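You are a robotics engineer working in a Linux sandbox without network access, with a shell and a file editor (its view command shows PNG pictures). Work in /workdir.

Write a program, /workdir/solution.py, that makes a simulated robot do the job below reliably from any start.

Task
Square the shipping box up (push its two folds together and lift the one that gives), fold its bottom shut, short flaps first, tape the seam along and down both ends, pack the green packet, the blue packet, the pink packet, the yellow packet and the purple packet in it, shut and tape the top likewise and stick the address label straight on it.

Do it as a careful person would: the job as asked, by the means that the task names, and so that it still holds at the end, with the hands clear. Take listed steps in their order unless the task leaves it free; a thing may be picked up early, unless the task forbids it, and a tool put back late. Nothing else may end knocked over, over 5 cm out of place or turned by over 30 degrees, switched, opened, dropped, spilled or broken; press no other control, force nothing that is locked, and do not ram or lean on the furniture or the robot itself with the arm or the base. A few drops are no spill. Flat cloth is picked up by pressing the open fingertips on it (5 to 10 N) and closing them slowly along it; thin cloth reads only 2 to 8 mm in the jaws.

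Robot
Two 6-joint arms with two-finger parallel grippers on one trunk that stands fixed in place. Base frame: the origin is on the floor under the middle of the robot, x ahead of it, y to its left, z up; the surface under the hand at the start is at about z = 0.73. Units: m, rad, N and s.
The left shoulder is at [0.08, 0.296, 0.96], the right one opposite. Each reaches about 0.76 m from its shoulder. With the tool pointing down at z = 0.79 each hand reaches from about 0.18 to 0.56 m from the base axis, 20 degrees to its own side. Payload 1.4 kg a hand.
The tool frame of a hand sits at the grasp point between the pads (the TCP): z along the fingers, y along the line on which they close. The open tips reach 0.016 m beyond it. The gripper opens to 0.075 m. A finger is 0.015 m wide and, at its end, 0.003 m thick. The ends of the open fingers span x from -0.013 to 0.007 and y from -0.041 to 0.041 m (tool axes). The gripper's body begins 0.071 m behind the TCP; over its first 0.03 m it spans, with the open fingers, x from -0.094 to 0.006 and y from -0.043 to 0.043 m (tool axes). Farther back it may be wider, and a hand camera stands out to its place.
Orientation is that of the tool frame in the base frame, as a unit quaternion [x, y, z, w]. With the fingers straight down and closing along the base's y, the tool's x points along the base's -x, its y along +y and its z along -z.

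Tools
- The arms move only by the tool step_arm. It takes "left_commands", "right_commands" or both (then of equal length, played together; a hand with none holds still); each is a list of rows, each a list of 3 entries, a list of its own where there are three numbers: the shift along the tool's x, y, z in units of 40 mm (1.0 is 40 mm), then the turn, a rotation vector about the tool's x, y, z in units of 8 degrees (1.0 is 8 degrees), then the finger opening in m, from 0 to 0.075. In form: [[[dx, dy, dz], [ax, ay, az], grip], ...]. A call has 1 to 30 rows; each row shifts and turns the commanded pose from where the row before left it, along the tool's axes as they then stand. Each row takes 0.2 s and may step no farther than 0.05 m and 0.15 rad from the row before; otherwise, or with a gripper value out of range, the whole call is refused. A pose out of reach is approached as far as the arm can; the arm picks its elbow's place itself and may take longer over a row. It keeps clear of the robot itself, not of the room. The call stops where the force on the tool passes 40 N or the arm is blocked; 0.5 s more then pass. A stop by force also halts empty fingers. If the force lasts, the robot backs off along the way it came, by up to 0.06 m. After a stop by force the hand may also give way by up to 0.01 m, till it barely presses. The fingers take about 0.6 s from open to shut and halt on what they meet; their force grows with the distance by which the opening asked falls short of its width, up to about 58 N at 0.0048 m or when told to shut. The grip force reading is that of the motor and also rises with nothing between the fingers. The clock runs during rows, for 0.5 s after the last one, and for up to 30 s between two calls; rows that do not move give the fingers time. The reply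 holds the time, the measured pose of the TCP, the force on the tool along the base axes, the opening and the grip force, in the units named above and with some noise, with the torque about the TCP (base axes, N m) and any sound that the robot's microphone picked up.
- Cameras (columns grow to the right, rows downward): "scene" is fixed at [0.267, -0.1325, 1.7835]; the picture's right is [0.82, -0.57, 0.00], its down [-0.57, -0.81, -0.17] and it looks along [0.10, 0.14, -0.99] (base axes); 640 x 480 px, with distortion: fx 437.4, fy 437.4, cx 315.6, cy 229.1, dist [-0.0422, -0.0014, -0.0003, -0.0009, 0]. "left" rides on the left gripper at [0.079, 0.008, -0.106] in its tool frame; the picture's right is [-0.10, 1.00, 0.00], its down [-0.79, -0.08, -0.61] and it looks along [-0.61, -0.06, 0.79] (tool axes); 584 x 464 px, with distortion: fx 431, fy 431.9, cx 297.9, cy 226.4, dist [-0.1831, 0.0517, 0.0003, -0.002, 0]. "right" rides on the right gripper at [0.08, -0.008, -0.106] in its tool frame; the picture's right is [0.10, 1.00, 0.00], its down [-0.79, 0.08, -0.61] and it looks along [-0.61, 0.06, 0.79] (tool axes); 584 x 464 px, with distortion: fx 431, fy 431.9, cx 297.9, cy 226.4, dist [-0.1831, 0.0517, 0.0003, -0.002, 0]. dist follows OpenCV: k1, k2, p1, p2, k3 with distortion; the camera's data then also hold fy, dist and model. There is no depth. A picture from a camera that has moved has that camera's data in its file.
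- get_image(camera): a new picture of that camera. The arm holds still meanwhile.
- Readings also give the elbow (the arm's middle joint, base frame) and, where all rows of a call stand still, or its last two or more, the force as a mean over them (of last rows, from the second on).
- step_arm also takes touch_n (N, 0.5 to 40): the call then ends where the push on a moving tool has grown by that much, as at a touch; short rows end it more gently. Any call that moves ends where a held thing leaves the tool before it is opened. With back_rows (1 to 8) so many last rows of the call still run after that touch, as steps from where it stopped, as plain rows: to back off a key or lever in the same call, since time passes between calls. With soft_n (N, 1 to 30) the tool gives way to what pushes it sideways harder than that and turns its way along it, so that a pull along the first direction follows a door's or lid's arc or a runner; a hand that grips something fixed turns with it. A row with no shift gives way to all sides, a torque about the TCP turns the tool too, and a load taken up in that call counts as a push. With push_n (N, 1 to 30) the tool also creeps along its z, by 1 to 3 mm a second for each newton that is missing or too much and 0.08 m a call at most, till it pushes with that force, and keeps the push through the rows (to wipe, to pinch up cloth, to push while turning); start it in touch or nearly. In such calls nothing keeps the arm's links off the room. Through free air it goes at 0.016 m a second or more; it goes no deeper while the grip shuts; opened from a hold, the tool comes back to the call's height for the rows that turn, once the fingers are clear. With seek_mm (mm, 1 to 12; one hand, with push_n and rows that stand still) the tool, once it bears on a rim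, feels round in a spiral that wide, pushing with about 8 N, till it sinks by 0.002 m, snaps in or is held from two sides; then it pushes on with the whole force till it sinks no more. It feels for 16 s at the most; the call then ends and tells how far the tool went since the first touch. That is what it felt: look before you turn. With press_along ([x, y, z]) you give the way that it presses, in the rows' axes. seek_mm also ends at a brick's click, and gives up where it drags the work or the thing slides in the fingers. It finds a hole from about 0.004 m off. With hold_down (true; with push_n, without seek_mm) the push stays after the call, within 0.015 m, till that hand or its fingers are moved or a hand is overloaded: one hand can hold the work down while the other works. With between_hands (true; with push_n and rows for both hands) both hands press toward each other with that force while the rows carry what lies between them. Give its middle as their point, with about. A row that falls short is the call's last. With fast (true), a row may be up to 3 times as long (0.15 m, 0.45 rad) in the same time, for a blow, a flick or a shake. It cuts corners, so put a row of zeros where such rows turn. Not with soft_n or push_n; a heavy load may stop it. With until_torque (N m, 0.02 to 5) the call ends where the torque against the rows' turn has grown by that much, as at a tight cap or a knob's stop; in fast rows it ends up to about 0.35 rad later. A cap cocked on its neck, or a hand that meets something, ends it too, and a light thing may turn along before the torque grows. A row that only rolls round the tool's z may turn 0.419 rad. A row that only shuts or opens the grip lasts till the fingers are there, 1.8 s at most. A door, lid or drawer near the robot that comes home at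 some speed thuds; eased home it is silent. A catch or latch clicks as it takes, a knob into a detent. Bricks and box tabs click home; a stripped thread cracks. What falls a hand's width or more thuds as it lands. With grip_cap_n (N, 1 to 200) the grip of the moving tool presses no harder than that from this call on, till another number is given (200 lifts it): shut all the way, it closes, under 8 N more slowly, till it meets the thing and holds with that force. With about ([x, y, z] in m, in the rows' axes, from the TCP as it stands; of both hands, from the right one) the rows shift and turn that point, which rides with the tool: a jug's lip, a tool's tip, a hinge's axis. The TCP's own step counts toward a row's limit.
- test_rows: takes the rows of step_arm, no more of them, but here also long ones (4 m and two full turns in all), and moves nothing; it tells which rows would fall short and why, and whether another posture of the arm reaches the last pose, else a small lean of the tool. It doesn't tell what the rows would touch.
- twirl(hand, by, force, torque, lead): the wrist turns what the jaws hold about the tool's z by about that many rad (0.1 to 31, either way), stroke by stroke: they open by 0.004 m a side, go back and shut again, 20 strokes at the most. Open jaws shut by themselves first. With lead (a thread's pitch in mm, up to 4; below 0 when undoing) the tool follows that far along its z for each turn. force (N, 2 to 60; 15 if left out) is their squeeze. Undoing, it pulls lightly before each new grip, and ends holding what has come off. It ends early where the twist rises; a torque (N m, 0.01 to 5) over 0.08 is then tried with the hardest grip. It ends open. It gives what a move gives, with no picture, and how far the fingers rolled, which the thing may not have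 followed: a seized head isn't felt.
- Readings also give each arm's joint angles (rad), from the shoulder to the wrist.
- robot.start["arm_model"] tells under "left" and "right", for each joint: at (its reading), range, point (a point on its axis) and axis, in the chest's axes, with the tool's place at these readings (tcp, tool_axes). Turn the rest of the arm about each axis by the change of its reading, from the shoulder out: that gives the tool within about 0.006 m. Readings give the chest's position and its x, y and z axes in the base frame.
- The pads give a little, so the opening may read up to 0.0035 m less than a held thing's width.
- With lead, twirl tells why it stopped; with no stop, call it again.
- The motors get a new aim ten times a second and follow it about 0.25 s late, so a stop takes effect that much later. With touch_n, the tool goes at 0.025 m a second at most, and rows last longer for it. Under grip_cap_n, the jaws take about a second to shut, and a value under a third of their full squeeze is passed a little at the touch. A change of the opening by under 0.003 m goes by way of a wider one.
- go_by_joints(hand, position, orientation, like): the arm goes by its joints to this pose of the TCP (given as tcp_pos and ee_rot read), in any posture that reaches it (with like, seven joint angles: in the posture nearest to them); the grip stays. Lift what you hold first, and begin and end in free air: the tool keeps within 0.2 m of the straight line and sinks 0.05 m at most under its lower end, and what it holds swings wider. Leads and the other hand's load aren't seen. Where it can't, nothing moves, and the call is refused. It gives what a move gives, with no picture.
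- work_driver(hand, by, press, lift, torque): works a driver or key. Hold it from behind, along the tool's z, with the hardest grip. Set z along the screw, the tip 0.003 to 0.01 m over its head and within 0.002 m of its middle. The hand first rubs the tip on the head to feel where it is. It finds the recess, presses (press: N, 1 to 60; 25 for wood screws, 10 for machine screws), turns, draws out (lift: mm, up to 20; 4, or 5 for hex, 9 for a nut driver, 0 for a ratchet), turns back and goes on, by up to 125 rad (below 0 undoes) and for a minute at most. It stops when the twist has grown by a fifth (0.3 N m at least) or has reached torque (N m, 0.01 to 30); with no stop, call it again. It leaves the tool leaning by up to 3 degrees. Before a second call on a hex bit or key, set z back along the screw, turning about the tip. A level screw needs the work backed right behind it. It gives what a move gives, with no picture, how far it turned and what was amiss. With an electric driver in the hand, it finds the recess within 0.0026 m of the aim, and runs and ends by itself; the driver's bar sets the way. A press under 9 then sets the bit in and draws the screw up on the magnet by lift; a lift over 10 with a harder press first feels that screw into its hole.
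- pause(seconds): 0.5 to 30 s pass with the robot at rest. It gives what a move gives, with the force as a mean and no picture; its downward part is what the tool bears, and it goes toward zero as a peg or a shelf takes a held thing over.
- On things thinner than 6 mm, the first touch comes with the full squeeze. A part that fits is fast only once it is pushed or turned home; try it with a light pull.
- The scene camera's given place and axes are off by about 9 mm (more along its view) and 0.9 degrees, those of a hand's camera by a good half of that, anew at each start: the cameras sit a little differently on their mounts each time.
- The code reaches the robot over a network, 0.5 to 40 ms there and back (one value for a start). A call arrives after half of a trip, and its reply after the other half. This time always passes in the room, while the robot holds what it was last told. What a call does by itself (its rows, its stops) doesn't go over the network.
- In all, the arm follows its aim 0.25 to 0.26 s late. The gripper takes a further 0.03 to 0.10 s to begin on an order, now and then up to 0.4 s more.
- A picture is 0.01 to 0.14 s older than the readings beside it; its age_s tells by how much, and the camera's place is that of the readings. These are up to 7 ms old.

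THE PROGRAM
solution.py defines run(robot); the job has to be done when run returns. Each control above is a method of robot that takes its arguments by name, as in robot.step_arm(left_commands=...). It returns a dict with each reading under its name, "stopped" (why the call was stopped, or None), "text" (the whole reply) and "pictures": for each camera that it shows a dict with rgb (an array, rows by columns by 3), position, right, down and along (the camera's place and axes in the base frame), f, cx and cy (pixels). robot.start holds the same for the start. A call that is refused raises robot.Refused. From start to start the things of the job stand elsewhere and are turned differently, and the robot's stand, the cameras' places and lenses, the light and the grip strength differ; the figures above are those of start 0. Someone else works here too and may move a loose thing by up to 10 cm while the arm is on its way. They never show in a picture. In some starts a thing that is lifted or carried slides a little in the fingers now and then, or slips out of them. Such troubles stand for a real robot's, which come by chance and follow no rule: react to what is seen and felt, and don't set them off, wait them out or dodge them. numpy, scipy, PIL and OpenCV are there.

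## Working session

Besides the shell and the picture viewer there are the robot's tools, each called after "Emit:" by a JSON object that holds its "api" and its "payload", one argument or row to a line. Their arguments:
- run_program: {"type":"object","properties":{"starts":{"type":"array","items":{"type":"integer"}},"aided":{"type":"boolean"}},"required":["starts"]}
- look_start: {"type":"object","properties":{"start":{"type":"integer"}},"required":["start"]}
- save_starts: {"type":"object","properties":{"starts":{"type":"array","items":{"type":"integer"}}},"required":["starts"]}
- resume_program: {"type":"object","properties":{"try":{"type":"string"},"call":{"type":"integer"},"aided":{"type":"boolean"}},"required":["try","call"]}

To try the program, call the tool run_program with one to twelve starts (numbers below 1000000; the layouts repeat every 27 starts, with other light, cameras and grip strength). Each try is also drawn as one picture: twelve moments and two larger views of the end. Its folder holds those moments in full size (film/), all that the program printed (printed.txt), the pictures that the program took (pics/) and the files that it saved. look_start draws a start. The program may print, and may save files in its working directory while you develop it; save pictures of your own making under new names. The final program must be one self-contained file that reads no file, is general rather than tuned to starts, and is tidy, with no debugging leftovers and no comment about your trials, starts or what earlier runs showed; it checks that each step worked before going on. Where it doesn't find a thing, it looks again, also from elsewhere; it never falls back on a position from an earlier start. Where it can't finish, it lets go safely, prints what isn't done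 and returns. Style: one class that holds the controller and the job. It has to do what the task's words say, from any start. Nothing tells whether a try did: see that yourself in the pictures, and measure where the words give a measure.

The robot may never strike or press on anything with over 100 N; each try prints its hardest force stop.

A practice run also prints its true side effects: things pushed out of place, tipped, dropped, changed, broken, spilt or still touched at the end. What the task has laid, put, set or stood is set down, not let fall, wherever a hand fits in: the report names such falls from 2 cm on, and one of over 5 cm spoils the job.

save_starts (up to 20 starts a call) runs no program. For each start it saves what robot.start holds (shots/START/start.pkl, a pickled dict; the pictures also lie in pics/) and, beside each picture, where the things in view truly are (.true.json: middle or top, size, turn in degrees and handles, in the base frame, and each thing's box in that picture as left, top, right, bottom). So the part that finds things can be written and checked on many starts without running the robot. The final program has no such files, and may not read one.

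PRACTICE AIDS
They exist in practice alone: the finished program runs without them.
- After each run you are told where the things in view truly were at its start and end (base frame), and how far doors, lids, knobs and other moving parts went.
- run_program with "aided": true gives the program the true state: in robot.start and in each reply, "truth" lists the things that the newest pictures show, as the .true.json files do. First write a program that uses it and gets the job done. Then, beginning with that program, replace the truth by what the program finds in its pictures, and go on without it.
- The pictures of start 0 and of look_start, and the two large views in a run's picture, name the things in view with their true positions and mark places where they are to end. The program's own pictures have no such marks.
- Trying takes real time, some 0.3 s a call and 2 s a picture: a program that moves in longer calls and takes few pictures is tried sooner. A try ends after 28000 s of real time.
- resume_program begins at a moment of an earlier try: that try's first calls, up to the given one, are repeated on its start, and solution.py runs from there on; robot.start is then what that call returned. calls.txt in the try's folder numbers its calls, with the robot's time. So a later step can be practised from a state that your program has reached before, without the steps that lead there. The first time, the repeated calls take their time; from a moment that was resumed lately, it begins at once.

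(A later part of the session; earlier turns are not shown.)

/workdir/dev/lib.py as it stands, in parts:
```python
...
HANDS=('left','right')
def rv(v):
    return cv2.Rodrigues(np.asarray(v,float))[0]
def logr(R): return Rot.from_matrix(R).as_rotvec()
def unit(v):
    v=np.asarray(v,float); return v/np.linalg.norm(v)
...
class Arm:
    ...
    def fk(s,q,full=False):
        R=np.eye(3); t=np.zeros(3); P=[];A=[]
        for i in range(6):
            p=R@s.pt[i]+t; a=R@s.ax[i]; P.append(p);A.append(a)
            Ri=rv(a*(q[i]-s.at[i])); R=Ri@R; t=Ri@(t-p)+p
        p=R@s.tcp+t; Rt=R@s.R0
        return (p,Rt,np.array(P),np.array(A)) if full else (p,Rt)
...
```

```bash
cd /workdir; for s in 9 3 16; do grep -n "reach" runs/005_start$s/printed.txt | head -4 | cut -c1-330; done; head -28 runs/005_start3/printed.txt | cut -c1-150; ls runs/005_start3 runs/005_start3/pics | head -20; python3 - <<'E'
import pickle,numpy as np,glob
L=pickle.load(open(glob.glob('runs/005_start3/**/log.pkl',recursive=True)[0],'rb'))
for l in L:
    if l['kind']=='step' and 'reach' in l['text']: print(l['text']); print(l.keys())
E
```

```text
1:  1.9  |l [0.276 0.385 1.031] e[  25.5 -115.   -19.1] r[0.5 0.5 0. ] F[1.4, -1.2, -2.1] g0.0749/0 |r [ 0.281 -0.323  1.003] e[ 30.9 177.  -47.3] r[-0.5  0.5 -0.1] F[-2.7, 1.1, -3.4] g0.0750/0  left hand out of reach, approached as far as the arm can: row 7 (row 7: joint 4 at its end (1 is at the shoulder); short by 0.011 m and
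7: 18.5  |l [ 0.482 -0.032  0.943] e[  13.3 -109.1  -14.7] r[ 3.3 -5.3 -4.2] F[-6.0, 1.9, 0.6] g0.0749/0  left hand out of reach, approached as far as the arm can: row 9 (row 9: the arm can't take that pose from this posture; short by 0.015 m and 0.105 rad)
8: 19.4  |l [ 0.476 -0.017  0.938] e[  94.8 -396.8   -3.6] r[-52.5  64.9  94.9] F[2.2, -3.0, -0.3] g0.0749/0  left hand out of reach, approached as far as the arm can: row 2 (row 2: joint 4 at its end (1 is at the shoulder); short by 0.016 m and 0.14 rad)
9: 22.0  |l [0.602 0.049 0.876] e[ 154.8  -12.5 -129.4] r[-13.6  28.2  24.9] F[1.4, 0.0, 0.2] g0.0749/0  left hand out of reach, approached as far as the arm can: row 10 (row 10: joint 6 at its end (1 is at the shoulder); short by 0.004 m and 0.052 rad)
1:  1.8  |l [0.259 0.467 1.033] e[  8.8 -32.9 -17.3] r[ 0.3 -0.   0.1] F[-4.3, -3.3, -4.5] g0.0749/0 |r [ 0.275 -0.487  1.024] e[ 24.8  13.  -25.5] r[-0.5  0.8 -0.2] F[0.7, 0.4, -2.3] g0.0750/0  right hand out of reach, approached as far as the arm can: row 6 (row 6: joint 4 at its end (1 is at the shoulder); short by 0.01 m and
1:  1.4  |l [0.262 0.401 1.033] e[ 11.9 -99.3 -16.8] r[ 0.2 -0.1  0. ] F[-1.3, -1.4, -1.1] g0.0749/0 |r [ 0.296 -0.479  1.013] e[ 45.7  20.7 -37. ] r[-0.3 -0.1 -0.2] F[1.6, 0.7, -1.6] g0.0752/0  left hand out of reach, approached as far as the arm can: row 4 (row 4: joint 4 at its end (1 is at the shoulder); short by 0.025 m and
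12: 32.8  |l [0.386 0.04  0.944] e[ -51.1 -112.5   26.1] r[-46.1  19.7  39.4] F[-6.0, 3.6, -2.2] g0.0749/0  left hand out of reach, approached as far as the arm can: row 4 (row 4: joint 4 at its end (1 is at the shoulder); short by 0.009 m and 0.14 rad)
14: 37.3  |l [0.304 0.053 1.108] e[ 4.6 -8.7 49.9] r[-37.5  19.1  27.5] F[-3.1, 1.0, -4.6] g0.0749/0  left hand out of reach, approached as far as the arm can: row 8 (row 8: joint 6 at its end (1 is at the shoulder); short by 0.025 m and 0.087 rad)
16: 39.8  |l [0.308 0.057 1.02 ] e[-193.9  -72.4    0.2] r[-12.4   4.5  -1.7] F[-1.1, -0.4, 1.1] g0.0749/0  left hand out of reach, approached as far as the arm can: row 3 (row 3: joint 6 at its end (1 is at the shoulder); short by 0.018 m and 0.087 rad)
  1.8  |l [0.259 0.467 1.033] e[  8.8 -32.9 -17.3] r[ 0.3 -0.   0.1] F[-4.3, -3.3, -4.5] g0.0749/0 |r [ 0.275 -0.487  1.024] e[ 24.8  13.  -25.5] r[-0
  5.1  |l [0.388 0.099 0.895] e[  8.7 -31.3  -8. ] r[-1.   0.1  0.2] F[0.4, 0.3, 1.3] g0.0749/0  
  8.3  |l [0.367 0.048 0.886] e[  8.5 -30.9 -18.2] r[ 0.7 -0.1 -0.2] F[1.1, -0.1, -1.4] g0.0749/0  
 10.2  |l [0.348 0.238 0.989] e[  5.6 -28.3 -19.5] r[0.3 0.8 0.4] F[-1.3, -0.8, -4.1] g0.0749/0  
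 13.1  |l [0.32  0.377 0.941] e[  9.  -34.3 -15. ] r[-0.1  0.3  0.3] F[-2.4, -1.4, -1.4] g0.0749/0  
 15.5  |l [0.357 0.104 0.942] e[  8.3 -29.8 -14.8] r[-0.3  0.3 -0.3] F[-3.4, 3.3, -1.7] g0.0749/0  
 18.0  |l [0.476 0.047 0.946] e[  7.4 -29.8 -12. ] r[ 0.6 -0.8 -0.5] F[-7.7, 2.0, -2.0] g0.0749/0  
 22.4  |l [0.392 0.348 0.926] e[ 10.2 -32.1 -14.7] r[0.  0.2 0.4] F[3.5, -0.1, 1.3] g0.0749/0  
 27.3  |l [0.461 0.031 0.985] e[ 13.4 -30.7 -19.9] r[0.9 0.3 0.3] F[4.8, -1.1, 1.4] g0.0749/0  
 29.2  |l [0.442 0.222 0.91 ] e[ 10.4 -30.4 -14.8] r[-0.1  0.6  0.2] F[1.9, 0.7, -0.1] g0.0749/0  
 31.6  |l [0.357 0.1   0.962] e[  6.6 -29.9 -13.6] r[-0.4  0.1  0.5] F[-5.5, 1.6, -2.2] g0.0749/0  
 34.5  |l [0.447 0.122 0.908] e[  9.8 -30.5 -10.8] r[-1.3 -0.4  0.7] F[1.2, -0.7, 0.1] g0.0749/0  
 36.9  |l [0.293 0.358 0.934] e[ 12.8 -32.9 -12.2] r[ 0.3 -0.8  0.4] F[3.2, -1.8, 1.2] g0.0749/0  
 39.4  |l [0.308 0.033 1.044] e[  9.2 -29.5 -14.5] r[ 0.1  0.3 -0.2] F[-1.2, 3.3, -3.0] g0.0749/0  
 40.8  |l [0.288 0.067 0.968] e[ 12.7 -35.2 -10.3] r[-0.4 -1.6  0.2] F[0.2, 0.1, 1.2] g0.0749/0  
 43.1  |l [0.508 0.1   1.005] e[  6.7 -29.3 -15.6] r[ 0.7 -0.1 -0.2] F[-5.4, -0.4, -1.7] g0.0749/0  
 47.2  |l [0.374 0.22  1.025] e[ 10.1 -32.3 -15.5] r[-0.2  0.6  0.8] F[4.3, -0.5, 2.9] g0.0749/0  
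 49.8  |l [0.437 0.328 1.005] e[  9.3 -30.6 -15.6] r[0.1 0.7 0.5] F[2.6, -0.7, 1.7] g0.0749/0  
 51.9  |l [0.458 0.103 0.997] e[  9.9 -30.7 -15.7] r[-0.3  0.4 -0.3] F[-6.2, 5.5, -3.7] g0.0749/0  
 56.0  |l [0.47  0.088 0.936] e[  9.3 -30.8 -19.5] r[ 0.7  0.5 -0.3] F[7.8, -3.8, 1.6] g0.0749/0  
 57.8  |l [ 0.334 -0.023  1.025] e[ 11.5 -30.4 -18.4] r[ 0.7 -0.1  0.3] F[6.2, -2.0, 0.2] g0.0749/0  
 59.5  |l [0.431 0.064 0.926] e[  6.7 -31.7 -12.5] r[-0.5  0.2  0.1] F[-6.8, 0.2, -1.3] g0.0749/0  
 62.5  |l [0.385 0.169 1.024] e[ 10.3 -31.8 -16.9] r[-0.6  0.4  0.8] F[3.8, -2.8, 3.1] g0.0749/0  
 64.8  |l [0.283 0.243 1.03 ] e[ 10.9 -28.7 -14.8] r[ 0.5  0.2 -0.1] F[2.2, -1.1, 2.1] g0.0749/0  
 66.6  |l [0.402 0.194 0.904] e[ 12.8 -27.7 -11.3] r[ 0.5 -0.9  0.4] F[0.1, 0.7, 2.7] g0.0749/0  
 69.0  |l [0.256 0.466 1.033] e[  6.  -33.5 -17.1] r[-0.1 -0.5  0.2] F[-0.1, -1.7, -1.0] g0.0749/0  
 72.8  |r [ 0.52  -0.001  0.895] e[ 20.9   9.6 -20.1] r[-0.2  0.8 -0.2] F[-4.7, -4.4, 0.9] g0.0750/0  
 75.6  |r [ 0.397 -0.209  0.957] e[ 26.   11.7 -23.1] r[-0.6 -0.6  0.2] F[4.0, 0.3, 1.3] g0.0750/0  
runs/005_start3:
calls.txt
film
film.png
log.pkl
pics
printed.txt
solution.py

runs/005_start3/pics:
000_left.json
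000_left.png
000_right.json
000_right.png
000_scene.json
000_scene.png
002_scene.json
002_scene.png
004_left.json
004_left.png
clock: 1.8
left_tcp_pos: [0.2588, 0.4671, 1.0327]
left_ee_rot: [-0.001, 1.0, 0.003, 0.0]
left_ft_force: [-4.3, -3.3, -4.5]
left_moment: [0.07, -0.04, 0.04]
left_finger_gap: 0.0749
left_finger_force: 0.1
left_joint angles: [-0.6, 0.101, 0.0, 1.508, 1.527, 1.574, -0.599]
left_elbow: [0.0994, 0.3251, 1.2252]
right_tcp_pos: [0.2748, -0.487, 1.0245]
right_ee_rot: [0.002, 1.0, -0.004, -0.007]
right_ft_force: [0.7, 0.4, -2.3]
right_moment: [-0.08, -0.05, -0.06]
right_finger_gap: 0.075
right_finger_force: 0.0
right_joint angles: [-0.62, 0.201, 0.0, 1.428, 1.518, 1.585, -0.614]
right_elbow: [0.1199, -0.3426, 1.2207]
right hand out of reach, approached as far as the arm can: row 6 (row 6: joint 4 at its end (1 is at the shoulder); short by 0.01 m and 0.0 rad)
left joints allow a turn about the tool's z of: [1.396, 0.0]
right joints allow a turn about the tool's z of: [2.793, -1.396]
chest position: [0.0001, 0.0, 0.9599]
chest axes: [[1.0, 0.0, 0.0], [0.0, 1.0, 0.0], [0.0, 0.0, 1.0]]
dict_keys(['kind', 'tag', 'cmd', 'stopped', 'text', 'clock', 'left_tcp_pos', 'left_ee_rot', 'left_ft_force', 'left_moment', 'left_finger_gap', 'left_finger_force', 'left_joint angles', 'left_elbow', 'right_tcp_pos', 'right_ee_rot', 'right_ft_force', 'right_moment', 'right_finger_gap', 'right_finger_force', 'right_joint angles', 'right_elbow', 'right hand out of reach, approached as far as the arm can', "left joints allow a turn about the tool's z of", "right joints allow a turn about the tool's z of", 'chest position', 'chest axes', 'truth'])
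```

```bash
cd /workdir; cat > dev/ba.py <<'E'
import sys,pickle,glob,json
sys.path.insert(0,'/workdir/dev')
from lib import *
from scipy.optimize import least_squares
from scipy.sparse import lil_matrix
def camK(p): return np.array([[p['f'],0,p['cx']],[0,p['fy'],p['cy']],[0,0,1]]),np.array(p['dist'],float)
def camR(p): return Rot.from_matrix(np.column_stack([p['right'],p['down'],p['along']])).as_matrix()
def load(run):
    L=[l for l in pickle.load(open(run+'/log.pkl','rb')) if l['kind']=='pic']
    fs=[f for f in sorted(glob.glob(run+'/pics/*.png')) if not f.split('/')[-1].startswith('000')]
    assert len(fs)==len(L),(len(fs),len(L))
    for l,f in zip(L,fs): l['file']=f
    return L
if __name__=='__main__':
    run=sys.argv[1]; L=load(run)
    sift=cv2.SIFT_create(1500,contrastThreshold=0.015)
    masks={}
    for h in HANDS:
        st=np.stack([cv2.imread(l['file'],0) for l in L if l['cam']==h]).astype(float)
        m=np.ones(st.shape[1:],np.uint8)*255
        if h=='left': polys=[[(0,360),(150,185),(190,185),(195,464),(0,464)],[(380,165),(410,165),(560,330),(584,400),(584,464),(400,464)],[(0,400),(584,360),(584,464),(0,464)]]
        else: polys=[[(0,340),(175,160),(208,160),(190,464),(0,464)],[(388,180),(425,180),(584,350),(584,464),(388,464)],[(0,355),(584,400),(584,464),(0,464)]]
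        for p in polys: cv2.fillPoly(m,[np.array(p)],0)
        masks[h]=m
    V=[]
    for l in L:
        g=cv2.imread(l['file'],0); kp,de=sift.detectAndCompute(g,masks.get(l['cam']))
        K,D=camK(l['pic']); pts=np.array([k.pt for k in kp])
        n=cv2.undistortPointsIter(pts[:,None],K,D,None,None,(3,30,1e-6))[:,0]
        V.append(dict(n=n,de=de,R=camR(l['pic']),t=np.array(l['pic']['position']),f=K[0,0]))
    par={}
    def find(a):
        while par.setdefault(a,a)!=a: a=par[a]
        return a
    bf=cv2.BFMatcher()
    for i in range(len(V)):
        for k in range(i):
            m=[a for a,b in bf.knnMatch(V[i]['de'],V[k]['de'],k=2) if a.distance<0.7*b.distance]
            if len(m)<12: continue
            a=V[i]['n'][[x.queryIdx for x in m]];b=V[k]['n'][[x.trainIdx for x in m]]
            E,inl=cv2.findEssentialMat(a,b,np.eye(3),cv2.RANSAC,0.999,1.0/430)
            if inl is None or inl.sum()<12: continue
            for x,ok in zip(m,inl[:,0]):
                if ok: par[find((i,x.queryIdx))]=find((k,x.trainIdx))
    tr={}
    for a in list(par): tr.setdefault(find(a),[]).append(a)
    obs=[];X=[]
    for t in tr.values():
        if len(t)<3 or len(set(i for i,_ in t))<len(t): continue
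        A=np.zeros((3,3));b=np.zeros(3);ds=[]
        for i,k in t:
            d=unit(V[i]['R']@np.r_[V[i]['n'][k],1]);M=np.eye(3)-np.outer(d,d);A+=M;b+=M@V[i]['t'];ds.append(d)
        if np.linalg.eigvalsh(A)[0]<0.03: continue
        x=np.linalg.solve(A,b)
        if not(0.65<x[2]<1.1) or max(np.arccos(min(1,unit(x-V[i]['t'])@d)) for (i,_),d in zip(t,ds))>0.12: continue
        for i,k in t: obs.append((i,len(X),*V[i]['n'][k]))
        X.append(x)
    obs=np.array(obs);X=np.array(X)
    print(len(X),len(obs),np.bincount(obs[:,0].astype(int)))
    pickle.dump((obs,X),open(run+'/tracks.pkl','wb'))
E
for s in 9 3 16; do python3 dev/ba.py runs/005_start$s; done
```

```text
566 2756 [115 110 112 165  59 102  64  62  55   8  31  22 105  96  53  56  25   6  42   4   3   2  40  22  20  81 120  71  19  95  94 131  44   0  47  21  31  11  66  45  74  50  40  44  44  18 122  26  83]
1048 5813 [ 86 141 134 167  45  88  78 101 118 207 105 131  73 221  86  84 162  81 141  76 123 117 127 197 165 115 114 169 130 106 131 116  97   1 165 134  62  92 101 144  67  93 106  98 138  55 128 163 234]
934 4826 [ 96  78 100 173  63 111  83  92  86 107  36  88  30 135  84  89 132  43  83  97  44 105 102 156 109  95 123 151  69 105 127 137  73  11 154 162  56  79 110 110  95 108  82  93 153  22  58 135 196]
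```

```bash
cd /workdir; cat > dev/ba2.py <<'E'
import sys
sys.path.insert(0,'/workdir/dev')
from ba import *
def skew(v):
    S=np.zeros(v.shape[:-1]+(3,3));S[...,0,1]=-v[...,2];S[...,0,2]=v[...,1];S[...,1,0]=v[...,2];S[...,1,2]=-v[...,0];S[...,2,0]=-v[...,1];S[...,2,1]=v[...,0];return S
def solve(L,obs,X):
    R0=np.array([camR(l['pic']) for l in L]);t0=np.array([l['pic']['position'] for l in L]);R=R0.copy();t=t0.copy();X=X.copy()
    ci=obs[:,0].astype(int);pi=obs[:,1].astype(int);uv=obs[:,2:];n=len(L);m=len(X)
    for it in range(40):
        d=X[pi]-t[ci];c=np.einsum('nji,nj->ni',R[ci],d);r=(c[:,:2]/c[:,2:]-uv)*430
        P=np.zeros((len(c),2,3));P[:,0,0]=P[:,1,1]=1/c[:,2];P[:,:,2]=-c[:,:2]/c[:,2:]**2;P*=430
        Jx=P@R[ci].transpose(0,2,1);Jc=np.concatenate([-Jx,Jx@skew(d)],2)
        e=np.linalg.norm(r,axis=1);sg=max(0.5,20*0.75**it);w=1/(1+(e/sg)**2)/0.3**2
        U=np.zeros((n,6,6));np.add.at(U,ci,w[:,None,None]*Jc.transpose(0,2,1)@Jc)
        Vv=np.zeros((m,3,3));np.add.at(Vv,pi,w[:,None,None]*Jx.transpose(0,2,1)@Jx);Vv+=np.eye(3)*100
        W=np.zeros((n,m,6,3));W[ci,pi]=w[:,None,None]*Jc.transpose(0,2,1)@Jx
        gc=np.zeros((n,6));np.add.at(gc,ci,np.einsum('nij,ni->nj',Jc,r*w[:,None]))
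        gx=np.zeros((m,3));np.add.at(gx,pi,np.einsum('nij,ni->nj',Jx,r*w[:,None]))
        pw=np.r_[[1/0.02**2]*3,[1/0.08**2]*3]
        U+=np.diag(pw);gc+=pw*np.c_[t-t0,Rot.from_matrix(R@R0.transpose(0,2,1)).as_rotvec()]
        Vi=np.linalg.inv(Vv);Y=(W@Vi[None]).transpose(0,2,1,3).reshape(n*6,m*3);Wf=W.transpose(0,2,1,3).reshape(n*6,m*3)
        S=-Y@Wf.T
        for i in range(n):S[6*i:6*i+6,6*i:6*i+6]+=U[i]
        dc=-np.linalg.solve(S,gc.ravel()-Y@gx.ravel());dx=-np.einsum('nij,nj->ni',Vi,gx+(Wf.T@dc).reshape(m,3))
        dc=dc.reshape(n,6);t+=dc[:,:3];R=Rot.from_rotvec(dc[:,3:]).as_matrix()@R;X+=dx
    print('median px',np.median(e),'inl',(e<1.5).mean())
    return R,t,X,np.bincount(ci[e<1.5],minlength=n)
def ortho(l,R,t,z,x0=0.2,x1=0.8,y0=-0.3,y1=0.55,res=0.001):
    K,D=camK(l['pic']);xs=np.arange(x1,x0,-res);ys=np.arange(y1,y0,-res)
    G=np.stack([*np.meshgrid(xs,ys,indexing='ij'),np.full((len(xs),len(ys)),z)],-1)
    c=(G-t)@R;n=c[...,:2]/c[...,2:];r2=(n**2).sum(-1);k=1+D[0]*r2+D[1]*r2**2
    u=n[...,0]*k+2*D[2]*n[...,0]*n[...,1]+D[3]*(r2+2*n[...,0]**2);v=n[...,1]*k+D[2]*(r2+2*n[...,1]**2)+2*D[3]*n[...,0]*n[...,1]
    u[(r2>1.2)|(c[...,2]<0)]=-9
    return cv2.remap(cv2.imread(l['file']),(u*K[0,0]+K[0,2]).astype('f'),(v*K[1,1]+K[1,2]).astype('f'),cv2.INTER_LINEAR)
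if __name__=='__main__':
    run=sys.argv[1];L=load(run);obs,X=pickle.load(open(run+'/tracks.pkl','rb'))
    R,t,X,cnt=solve(L,obs,X)
    pickle.dump((R,t,X,cnt),open(run+'/free.pkl','wb'))
    print(np.histogram(X[:,2],np.arange(0.70,0.83,0.005))[0])
    if len(sys.argv)>2:
      for l,Ri,ti,c in zip(L,R,t,cnt):
        print(l['cam'][0],c,np.round((ti-l['pic']['position'])*1000,1),np.round(np.degrees(logr(Ri@camR(l['pic']).T)),1), np.round(l[l['cam']+'_joint angles'],2) if l['cam']!='scene' else '')
E
python3 dev/ba2.py runs/005_start3 1;python3 dev/ba2.py runs/005_start16;python3 dev/ba2.py runs/005_start9
```

```text
median px 0.24003823610687808 inl 0.926715981420953
[  0   0   0   0   0   4  28  65  27  32  39  83  71  50  27   9   7   3  14   6  10  49 109  18  31]
s 82 [ -9.6 -19.3   7.6] [ 0.6 -0.2  2.1] 
l 125 [ 9.4 -0.3 -2.4] [1.2 1.1 1.1] [ 0.87  0.2   0.    2.26 -0.01  2.24 -0.55]
l 122 [11.2  5.1 -1.3] [0.5 1.6 1.2] [0.82 0.28 0.   1.94 0.54 2.11 1.12]
l 154 [ 1.3 -2.3  1. ] [-1.2  0.9  1.2] [ 0.14 -0.2   0.    2.    0.87  1.55  0.43]
l 41 [-11.1 -13.4  -6. ] [-2.  -1.1  2.1] [-0.36 -0.08  0.    2.04  1.1   1.2  -1.61]
l 78 [ 3.8 -3.7 -0.8] [-0.   1.1  1.6] [0.53 0.16 0.   1.8  0.81 1.5  0.16]
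l 75 [7.6 2.7 1.8] [-1.   0.7  1.7] [0.28 0.89 0.   0.89 1.24 0.9  0.82]
l 93 [-5.6 -6.6 -7.4] [-1.3 -0.   1.1] [-0.07 -0.29  0.    2.5   0.23  1.46 -1.6 ]
l 111 [ 7.4  4.9 -1.5] [-0.7  0.6  1.2] [0.3  0.43 0.   1.63 0.54 0.91 1.43]
l 196 [2.9 4.7 2.9] [-1.6  0.1  0.6] [-0.13  0.16  0.    2.32 -0.04  0.97  1.15]
l 98 [ 5.1  0.  -1.5] [-1.1  0.6  2.3] [0.35 0.46 0.   1.42 1.28 1.19 0.65]
l 121 [10.6  5.4 -1.2] [0.1 1.6 2.9] [0.72 0.79 0.   1.21 1.15 2.4  0.08]
l 68 [-2.  -8.8 -5.4] [-1.5  0.1  1.4] [-0.07 -0.46  0.    2.42  0.66  1.7  -0.52]
l 206 [ 8.4  0.1 -2.2] [0.6 1.4 1. ] [ 0.82 -0.11  0.    1.79  0.9   1.82  1.41]
l 76 [ 6.4 -0.1 -3.3] [-0.1  1.2  1.5] [0.65 0.01 0.   1.89 0.98 1.53 1.24]
l 82 [3.3 7.8 1. ] [-1.4  0.6  1.2] [0.14 0.49 0.   1.42 0.83 0.94 1.69]
l 145 [-1.6 -5.3 -2.4] [-0.5  0.9  1.4] [ 0.35 -0.12  0.    1.81  0.93  1.66 -0.4 ]
l 80 [ -9.2  -2.  -11.2] [-1.2 -0.1  1.1] [ 0.1  -0.14  0.    2.06  0.64  1.7  -1.83]
l 132 [ 1.7  0.5 -5.8] [0.3 1.1 1.7] [ 0.68  0.49  0.    1.25  1.09  1.98 -0.85]
l 71 [7.3 5.7 0.5] [-0.8  1.1  1.1] [0.32 0.46 0.   1.51 0.78 1.37 1.13]
l 120 [ 8.6 -1.4 -4.2] [0.  0.7 0.9] [0.53 0.09 0.   1.98 0.36 0.87 1.55]
l 112 [ 6.2 -0.3  2. ] [-0.9  0.7  1.5] [0.28 0.59 0.   1.46 0.84 0.9  0.62]
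l 118 [ 2.6 -0.9 -2.3] [-0.2  1.4  2.1] [ 0.61  0.27  0.    1.4   1.27  2.05 -0.04]
l 185 [-0.3 -8.   0.1] [-1.5  0.2  1.1] [-0.06 -0.42  0.    2.03  1.08  1.18  0.14]
l 145 [4.4 1.4 3.8] [-1.1  0.3  0.9] [-0.01  0.02  0.    2.4  -0.01  1.03  0.71]
r 106 [-9.8  3.6 -4.8] [ 2.5 -1.6 -1.7] [ 0.75  0.68  0.    1.5   0.22  2.   -0.72]
r 105 [3.2 6.9 4.9] [ 0.9  0.3 -1.8] [ 0.08 -0.02  0.    2.04  0.57  1.19  0.05]
r 155 [-2.9  3.2  5.2] [ 2.1  0.2 -1.4] [ 0.84 -0.04  0.    2.51 -0.27  1.66  0.72]
r 121 [-6.1  5.8 10.6] [-0.7  1.1 -1.3] [0.58 0.18 0.   1.62 0.7  0.94 0.81]
r 85 [-3.6  2.8 -0.8] [ 1.4  0.8 -1.7] [ 0.11  0.04  0.    2.1   0.28  1.12 -1.  ]
r 125 [ 9.5 -3.2  9.2] [ 1.7 -1.  -2.1] [ 0.38 -0.23  0.    2.09  0.65  1.56  1.71]
r 105 [-1.1  5.8 -2.4] [ 2.  -2.3 -2. ] [ 0.65 -0.12  0.    1.95  0.8   1.94  0.28]
r 95 [13.1  6.2  4.9] [-0.7  0.8 -1.5] [0.14 0.67 0.   1.04 1.18 0.98 1.82]
r 1 [ 0.2 -1.4 -2.7] [-1.2 -0.4  0.1] [ 0.41  0.73  0.    1.34  1.23  0.89 -0.75]
r 149 [-11.6   0.2  -5.3] [ 2.  -1.6 -1.9] [ 0.99  0.35  0.    1.76  0.44  1.98 -0.24]
r 121 [-11.4  -2.1   0.2] [ 0.3 -1.4 -2.3] [ 0.53  0.1   0.    1.62  1.    1.56 -1.04]
r 57 [-9.4 -0.   1.1] [ 0.4 -0.8 -2.3] [ 0.74  0.13  0.    2.    0.49  1.53 -0.28]
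r 88 [-6.7  7.7  8.1] [-0.7  0.6 -1.6] [0.54 0.44 0.   1.67 0.51 1.08 0.3 ]
r 88 [-11.6  -2.   -5. ] [ 1.5 -2.3 -2.2] [ 0.97 -0.02  0.    1.88  0.9   1.92 -0.26]
r 136 [-16.   -0.7  -4. ] [ 1.9 -0.8 -1.9] [ 1.13  0.45  0.    1.58  0.41  1.94 -0.22]
r 65 [6.9 8.9 3.6] [ 0.1 -1.5 -2.1] [0.45 0.49 0.   1.61 0.72 1.51 1.21]
r 89 [16.6 -8.5  6.3] [ 1.4  1.6 -0.8] [-0.52 -0.28  0.    2.28  0.88  0.76  1.04]
r 88 [ 1.6 -3.3  5.7] [-0.5  1.7 -0.9] [-0.35  0.07  0.    1.91  1.19  0.86 -1.11]
r 95 [ 2.4  5.7 -8.2] [ 0.7 -4.5 -1.6] [0.75 0.37 0.   1.62 1.24 2.02 0.85]
r 135 [-11.7  -1.9   1.5] [ 0.4 -3.  -2. ] [ 0.57  0.28  0.    1.51  1.15  1.85 -1.05]
r 51 [-13.3   0.6   4.5] [-0.  -2.9 -2.3] [ 0.71  0.81  0.    0.93  1.23  1.83 -0.99]
r 120 [2.7 1.5 4.2] [ 0.5  0.4 -1.7] [ 0.12 -0.44  0.    2.4   0.66  1.12  0.21]
r 151 [-1.9 -5.9 -3.1] [ 0.6  1.2 -1.6] [-0.12 -0.04  0.    1.86  0.87  0.92 -1.85]
r 220 [-7.9  4.7  4.6] [ 1.7 -0.4 -1.8] [0.93 0.08 0.   1.74 0.61 1.73 0.77]
median px 0.2443830551709047 inl 0.9312059676750932
[  0   0   1   0   1  11  23  21  24  39  35  65  21  89  21  24   7   4   8  11  15 186  38   6  13]
median px 0.22747537605489998 inl 0.9198113207547169
[ 0  0  1  1  2  3  5 25 18 36 16 64 56 28  4  7  7  6  7  2  1 25 49 25  8]
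```

```bash
cd /workdir; cat > dev/fitk.py <<'E'
import sys
sys.path.insert(0,'/workdir/dev')
from ba2 import *
def grav(a,q):
    p,R,P,A=a.fk(q,True)
    pts=[(1,1.3,(P[1]+P[2])/2),(2,0.9,(P[2]+P[3])/2),(3,0.45,(P[3]+P[4])/2),(4,0.35,(P[4]+P[5])/2),(5,0.75,p+R@[-0.035,0,-0.095])]
    return np.array([sum(A[i]@np.cross(c-P[i],[0,0,-9.81*m]) for k,m,c in pts if k>=i) for i in range(6)])
def data(run):
    L=load(run);R,t,X,cnt=pickle.load(open(run+'/free.pkl','rb'))
    s=pickle.load(open('/workdir/shots/%s/start.pkl'%run.split('start')[1],'rb'))
    arms={h:Arm(s['arm_model'][h],np.array(s['chest position'])) for h in HANDS}
    D=[];prev={h:arms[h].at for h in HANDS}
    for l,Ri,ti,c in zip(L,R,t,cnt):
        h=l['cam']
        if h=='scene':continue
        q=np.array(l[h+'_joint angles'])[[0,1,3,4,5,6]];dirn=np.sign(q-prev[h]);prev[h]=q
        if c<45: continue
        p,Rt=arms[h].fk(q);Rm=Rot.from_quat(l[h+'_ee_rot']).as_matrix();pm=np.array(l[h+'_tcp_pos'])
        D.append(dict(h=h,q=q,R=Ri,t=ti,g=grav(arms[h],q),dirn=dirn,mR=Rt.T@camR(l['pic']),mt=Rt.T@(l['pic']['position']-p),fk=np.r_[(p-pm)*1000,np.degrees(logr(Rt@Rm.T))]))
    return arms,D
def fit(run,terms):
    arms,D=data(run)
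    nt=len(terms)
    def res(x):
        out=[];S=rv(x[3:6])*(1+x[6])
        for d in D:
            k=7+(0 if d['h']=='left' else 6+6*nt);v=x[k:k+6+6*nt]
            dq=0
            for i,f in enumerate(terms): dq=dq+v[6+6*i:12+6*i]*f(d)
            p,R=arms[d['h']].fk(d['q']+dq)
            t=p+R@(d['mt']+v[:3]);Rc=R@rv(v[3:6])@d['mR']
            out.append(np.r_[(S@(d['t']-[.4,0,.8])+[.4,0,.8]+x[:3]-t)*1000,logr(rv(x[3:6])@d['R']@Rc.T)*300])
        return np.r_[np.concatenate(out),x*10]
    r=least_squares(res,np.zeros(7+2*(6+6*nt)),loss='soft_l1',max_nfev=12)
    x=r.x;e=r.fun[:6*len(D)].reshape(-1,6)
    print(run,'rms mm',np.sqrt((e[:,:3]**2).mean(0)).round(2),'deg',np.degrees(np.sqrt((e[:,3:]**2).mean(0))/300).round(2),'gauge',x[:3]*1000,np.degrees(x[3:6]),x[6])
    for i,h in enumerate(HANDS):
        v=x[7+i*(6+6*nt):][:6+6*nt];print(' ',h,'mount',(v[:3]*1000).round(1),np.degrees(v[3:6]).round(2),*[np.degrees(v[6+6*k:12+6*k]).round(2) for k in range(nt)])
    return x,e,D
if __name__=='__main__':
    arms,D=data('runs/005_start3');print('fk vs reading',np.array([d['fk'] for d in D]).std(0),np.array([d['fk'] for d in D]).mean(0));print(np.array([d['mt'] for d in D[:20]]).std(0))
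    one=lambda d:1;g=lambda d:d['g'];dr=lambda d:d['dirn'];sg=lambda d:np.tanh(d['g']/0.05)*(np.arange(6)>2)+d['dirn']*(np.arange(6)==0);qq=lambda d:d['q']-d['q'].mean()*0
    for terms in ([one],[one,g],[one,g,sg],[one,g,sg,qq]):
        for s in (3,16): fit('runs/005_start%d'%s,terms)
        print()
E
time python3 dev/fitk.py
```

```text
fk vs reading [0.2555 0.2586 0.3385 0.0568 0.0638 0.0645] [ 0.1193 -0.0583 -0.1245  0.0008 -0.0171  0.0096]
[0.0004 0.0005 0.0004]
runs/005_start3 rms mm [0.66 1.13 0.93] deg [0.16 0.16 0.15] gauge [-7.6559  3.777  -4.3831] [-0.2929  1.4554 -1.0895] -0.008921968385346228
  left mount [-7.7 -0.7  8.1] [-0.19  0.18  0.22] [-1.47  0.02  0.57  1.24 -2.12 -0.22]
  right mount [-0.3  9.9 -0.8] [0.02 0.14 2.08] [ 1.13  0.09  0.38 -0.41  1.6   2.16]
runs/005_start16 rms mm [0.99 1.01 0.98] deg [0.22 0.22 0.22] gauge [ -8.373  -24.9684  -1.9771] [-1.6892  0.8741 -2.4781] 0.022424466704221362
  left mount [ 5.3  1.8 -4.9] [-0.32 -0.11  0.47] [ 1.84 -0.21 -0.28 -2.24 -2.67  1.07]
  right mount [ 3.1 -1.  -3. ] [ 0.39  0.4  -0.42] [-2.34 -0.46  0.47  3.94  1.67  1.24]

runs/005_start3 rms mm [1.19 1.08 1.04] deg [0.12 0.27 0.17] gauge [-11.8954   4.079   -9.2642] [-0.476   2.2341 -1.3704] -0.012660651975681943
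  left mount [-8.4  0.  10.7] [-0.47  0.33  0.35] [-1.7  -0.25  0.98  0.91 -2.94 -0.33] [0.   0.06 0.02 0.41 1.31 0.45]
  right mount [-0.9 10.   0.8] [-0.19  0.19  2.41] [ 1.57 -0.28  0.46 -1.15  1.96  2.56] [-0.    0.07  0.08  0.9   0.55  0.9 ]
runs/005_start16 rms mm [1.76 1.57 1.5 ] deg [0.25 0.3  0.22] gauge [ -9.0997 -23.603   -6.1395] [-1.5253  0.8375 -2.415 ] 0.023410758305131125
  left mount [ 4.9  0.1 -4.5] [-0.25 -0.05 -0.28] [ 1.94 -0.64  0.01 -2.04 -2.44  0.28] [-0.    0.04  0.08 -0.67  0.22  0.15]
  right mount [ 4.1  2.7 -3.1] [0.36 0.32 0.48] [-2.25  0.2   0.11  2.42  1.52  0.49] [-0.   -0.03  0.15  0.77 -0.4  -0.04]

runs/005_start3 rms mm [1.15 1.02 1.13] deg [0.22 0.3  0.15] gauge [-12.5022   3.5831 -10.8493] [-0.5423  2.4819 -1.3953] -0.01463141190231073
  left mount [-8.7 -0.3 11.2] [-0.44  0.38  0.31] [-1.71 -0.01  0.91  0.35 -3.05 -0.3 ] [ 0.    0.06  0.04  0.4   0.46 -0.06] [-0.16 -0.    0.    0.52  0.3   0.23]
  right mount [-0.8  9.8  0.8] [-0.21  0.28  2.44] [ 1.56 -0.1   0.58 -1.81  1.9   2.59] [ 0.    0.07  0.07  0.57  0.32 -0.01] [-0.17  0.    0.    0.88  0.28  0.15]
runs/005_start16 rms mm [1.33 1.03 1.25] deg [0.19 0.27 0.2 ] gauge [-10.1372 -26.1298  -2.1268] [-1.8265  1.0883 -2.4402] 0.017663307280203336
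  left mount [ 5.3 -1.4 -3.6] [-0.3  -0.05 -0.3 ] [ 1.71 -0.65  0.13 -1.77 -2.93  0.34] [-0.    0.05 -0.02  0.55  0.48 -0.01] [-0.18 -0.    0.   -1.01  0.11 -0.07]
  right mount [ 2.2 -0.  -2.2] [0.4  0.45 0.38] [-2.36 -1.26  0.23  4.25  1.62  0.38] [0.   0.05 0.14 0.17 0.24 0.  ] [-0.11 -0.   -0.   -0.41  0.14  0.04]

runs/005_start3 rms mm [1.93 1.8  1.22] deg [0.45 0.43 0.21] gauge [-2.3532  1.558  -0.6893] [-0.2996  0.4972 -0.6837] -0.0040698478202312125
  left mount [-6.8 -1.9  5.5] [ 0.08  0.16 -0.09] [-1.   -0.08  0.01  0.21 -0.51  0.11] [-0.   -0.03  0.1   0.06 -0.12 -0.01] [-0.07  0.   -0.    0.21 -0.21 -0.14] [-0.4   0.03 -0.03  0.26 -0.57 -0.16]
  right mount [ 0.6  9.8 -2. ] [ 0.17 -0.01  1.38] [ 0.28 -0.04 -0.   -0.2   0.41  1.46] [ 0.   -0.02  0.03 -0.1   0.03  0.  ] [-0.11 -0.   -0.   -0.01 -0.01  0.07] [ 0.23  0.04 -0.04 -0.19  0.56  0.04]
runs/005_start16 rms mm [1.34 1.7  1.19] deg [0.22 0.43 0.24] gauge [ -9.5602 -26.3626  -5.4103] [-2.1548  1.2788 -2.4736] 0.025233704140054776
  left mount [ 4.4 -0.2 -4.9] [-0.36 -0.11 -0.34] [ 1.65 -0.3   0.14 -1.18 -1.35  0.34] [-0.   -0.03  0.28 -0.44 -0.39  0.01] [-0.11  0.    0.   -1.01 -0.35  0.28] [ 0.13  0.24 -0.59 -0.59 -1.23  0.22]
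  right mount [ 3.8  0.8 -5.7] [0.47 0.58 0.45] [-2.08  0.22  0.17  1.73  0.85  0.44] [ 0.    0.02  0.04  1.    0.33 -0.01] [-0.14  0.   -0.    0.85  0.53 -0.23] [-0.23  0.06 -0.09  0.81  0.67 -0.13]

real	0m20.515s
user	0m25.830s
sys	0m0.066s
```

```bash
cd /workdir; sed -i "s/,loss='soft_l1',max_nfev=12)/,method='lm',max_nfev=1500)/; s/x\*10\]/x*3]/" dev/fitk.py; sed -i 's/for terms in (\[one\],\[one,g\],\[one,g,sg\],\[one,g,sg,qq\])/for terms in ([one],[one,g],[one,g,sg])/; s/for s in (3,16)/for s in (3,16,9)/' dev/fitk.py; time python3 dev/fitk.py
```

```text
fk vs reading [0.2555 0.2586 0.3385 0.0568 0.0638 0.0645] [ 0.1193 -0.0583 -0.1245  0.0008 -0.0171  0.0096]
[0.0004 0.0005 0.0004]
runs/005_start3 rms mm [0.73 0.97 0.92] deg [0.16 0.14 0.14] gauge [-8.4187  3.653  -7.2378] [-0.2868  1.6064 -1.189 ] -0.009433453050576673
  left mount [-9.3 11.7  8.9] [-0.25  0.15  6.46] [-1.49  0.14  0.92  0.91 -2.23  5.96]
  right mount [ -2.2 -13.9  -0.5] [-0.02  0.18 -8.99] [ 1.19  0.14  0.92 -0.93  1.64 13.37]
runs/005_start16 rms mm [0.99 0.95 0.95] deg [0.22 0.22 0.21] gauge [ -8.6312 -25.9178  -2.1086] [-1.7605  0.8894 -2.5267] 0.021991694817738716
  left mount [ 0.7 27.6 -4.5] [-0.22 -0.11 12.18] [ 1.92 -0.19 -0.29 -2.24 -2.71 12.8 ]
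  right mount [  1.4 -14.   -3.2] [ 0.38  0.37 -6.32] [-2.41 -0.51  0.61  3.9   1.74  7.12]
runs/005_start9 rms mm [1.23 1.1  1.11] deg [0.16 0.19 0.18] gauge [-3.3092  0.797  -5.7898] [0.0799 0.6369 0.1405] 0.02469433334999744
  left mount [2.6 4.2 0.7] [-0.46 -0.03 -0.87] [-1.    0.68 -0.35  1.45 -1.51 -1.22]
  right mount [  6.1  -8.8 -13.5] [-0.08 -0.02 -2.79] [-0.18  0.29  0.68 -1.09 -1.    2.35]

runs/005_start3 rms mm [0.74 0.88 0.85] deg [0.09 0.1  0.12] gauge [-9.9312  3.5533 -8.0578] [-0.3749  1.8095 -1.1593] -0.009767501356375633
  left mount [-9.4 12.8  9.2] [-0.23  0.29  6.94] [-1.51 -0.25  1.17  0.67 -2.35  6.5 ] [ 0.    0.04 -0.01  0.38  0.74  1.82]
  right mount [ -2.6 -16.    0. ] [-0.02  0.2  -9.94] [ 1.28 -0.23  0.77 -0.95  1.63 14.4 ] [0.   0.05 0.02 0.39 0.48 2.11]
runs/005_start16 rms mm [0.96 0.81 0.92] deg [0.18 0.18 0.2 ] gauge [ -9.5982 -25.8145  -2.7876] [-1.8454  1.0111 -2.4607] 0.02195294033569269
  left mount [ 1.  26.1 -4.2] [-0.18 -0.08 11.46] [ 1.9  -0.54  1.18 -2.41 -2.79 12.22] [ 0.    0.04 -0.24  0.33  0.29  3.13]
  right mount [  1.  -16.5  -2.6] [ 0.4   0.38 -7.42] [-2.32 -0.84  0.19  3.76  1.74  8.25] [0.   0.04 0.06 0.48 0.43 1.43]
runs/005_start9 rms mm [1.21 0.92 0.89] deg [0.13 0.11 0.17] gauge [-4.8979  1.1846 -6.1308] [0.0763 0.8504 0.1719] 0.025964646704544063
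  left mount [ 3.4 -1.3  0.7] [-0.52  0.11 -3.38] [-1.05  0.07  0.18  1.36 -1.74 -3.65] [ 0.    0.05 -0.08  0.41  1.06  4.39]
  right mount [  6.6  -5.4 -13.3] [-0.08 -0.02 -1.31] [-0.09  0.23  3.84 -1.1  -1.07  1.02] [ 0.    0.01 -0.59  0.46  0.4   3.48]

runs/005_start3 rms mm [0.62 0.62 0.8 ] deg [0.07 0.09 0.07] gauge [-9.9523  3.0654 -7.9455] [-0.4008  1.8648 -1.2098] -0.011082346256014813
  left mount [-9.   8.   9.1] [-0.21  0.3   4.62] [-1.45 -0.09  1.05 -0.73 -2.37  4.22] [  0.     0.03   0.01   0.19   0.47 -14.51] [-0.14  0.    0.    1.5   0.09  0.94]
  right mount [ -2.5 -14.1  -0.6] [-0.    0.21 -9.1 ] [ 1.23 -0.14  0.89 -1.14  1.62 13.55] [ 0.    0.05  0.01  0.23  0.34 -5.2 ] [-0.14  0.    0.    0.26  0.11  0.38]
runs/005_start16 rms mm [0.85 0.56 0.86] deg [0.18 0.17 0.18] gauge [ -9.5261 -26.0504  -2.26  ] [-1.8567  1.0184 -2.4634] 0.021280536952382616
  left mount [ 0.7 26.2 -4.4] [-0.15 -0.09 11.72] [ 1.89 -0.49  1.01 -2.81 -2.78 12.47] [ 0.    0.03 -0.22  0.2   0.53  6.18] [-0.16  0.    0.    0.51 -0.06 -0.28]
  right mount [  1.2 -15.1  -3.3] [ 0.4   0.38 -6.85] [-2.35 -0.75  0.24  3.61  1.72  7.64] [ 0.    0.04  0.05  0.34  0.15 -2.68] [-0.13  0.    0.    0.26  0.12  0.2 ]
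runs/005_start9 rms mm [0.94 0.8  0.79] deg [0.12 0.11 0.11] gauge [-5.09    0.3626 -6.4357] [0.0472 0.993  0.0529] 0.023778824958305557
  left mount [ 2.7 -3.7  1.2] [-0.53 -0.01 -4.41] [-1.07  0.3  -0.33  0.8  -1.91 -4.69] [ 0.    0.05 -0.01  0.21 -0.35 -5.03] [-0.19  0.    0.    0.8   0.46  0.51]
  right mount [  6.1  -7.1 -14. ] [-0.12 -0.05 -2.04] [-0.16  0.44  3.47 -0.56 -1.07  1.81] [ 0.    0.   -0.52  0.4  -0.04 -1.88] [-0.17  0.    0.   -0.56  0.23  0.25]

real	0m22.249s
user	0m22.219s
sys	0m0.062s
```

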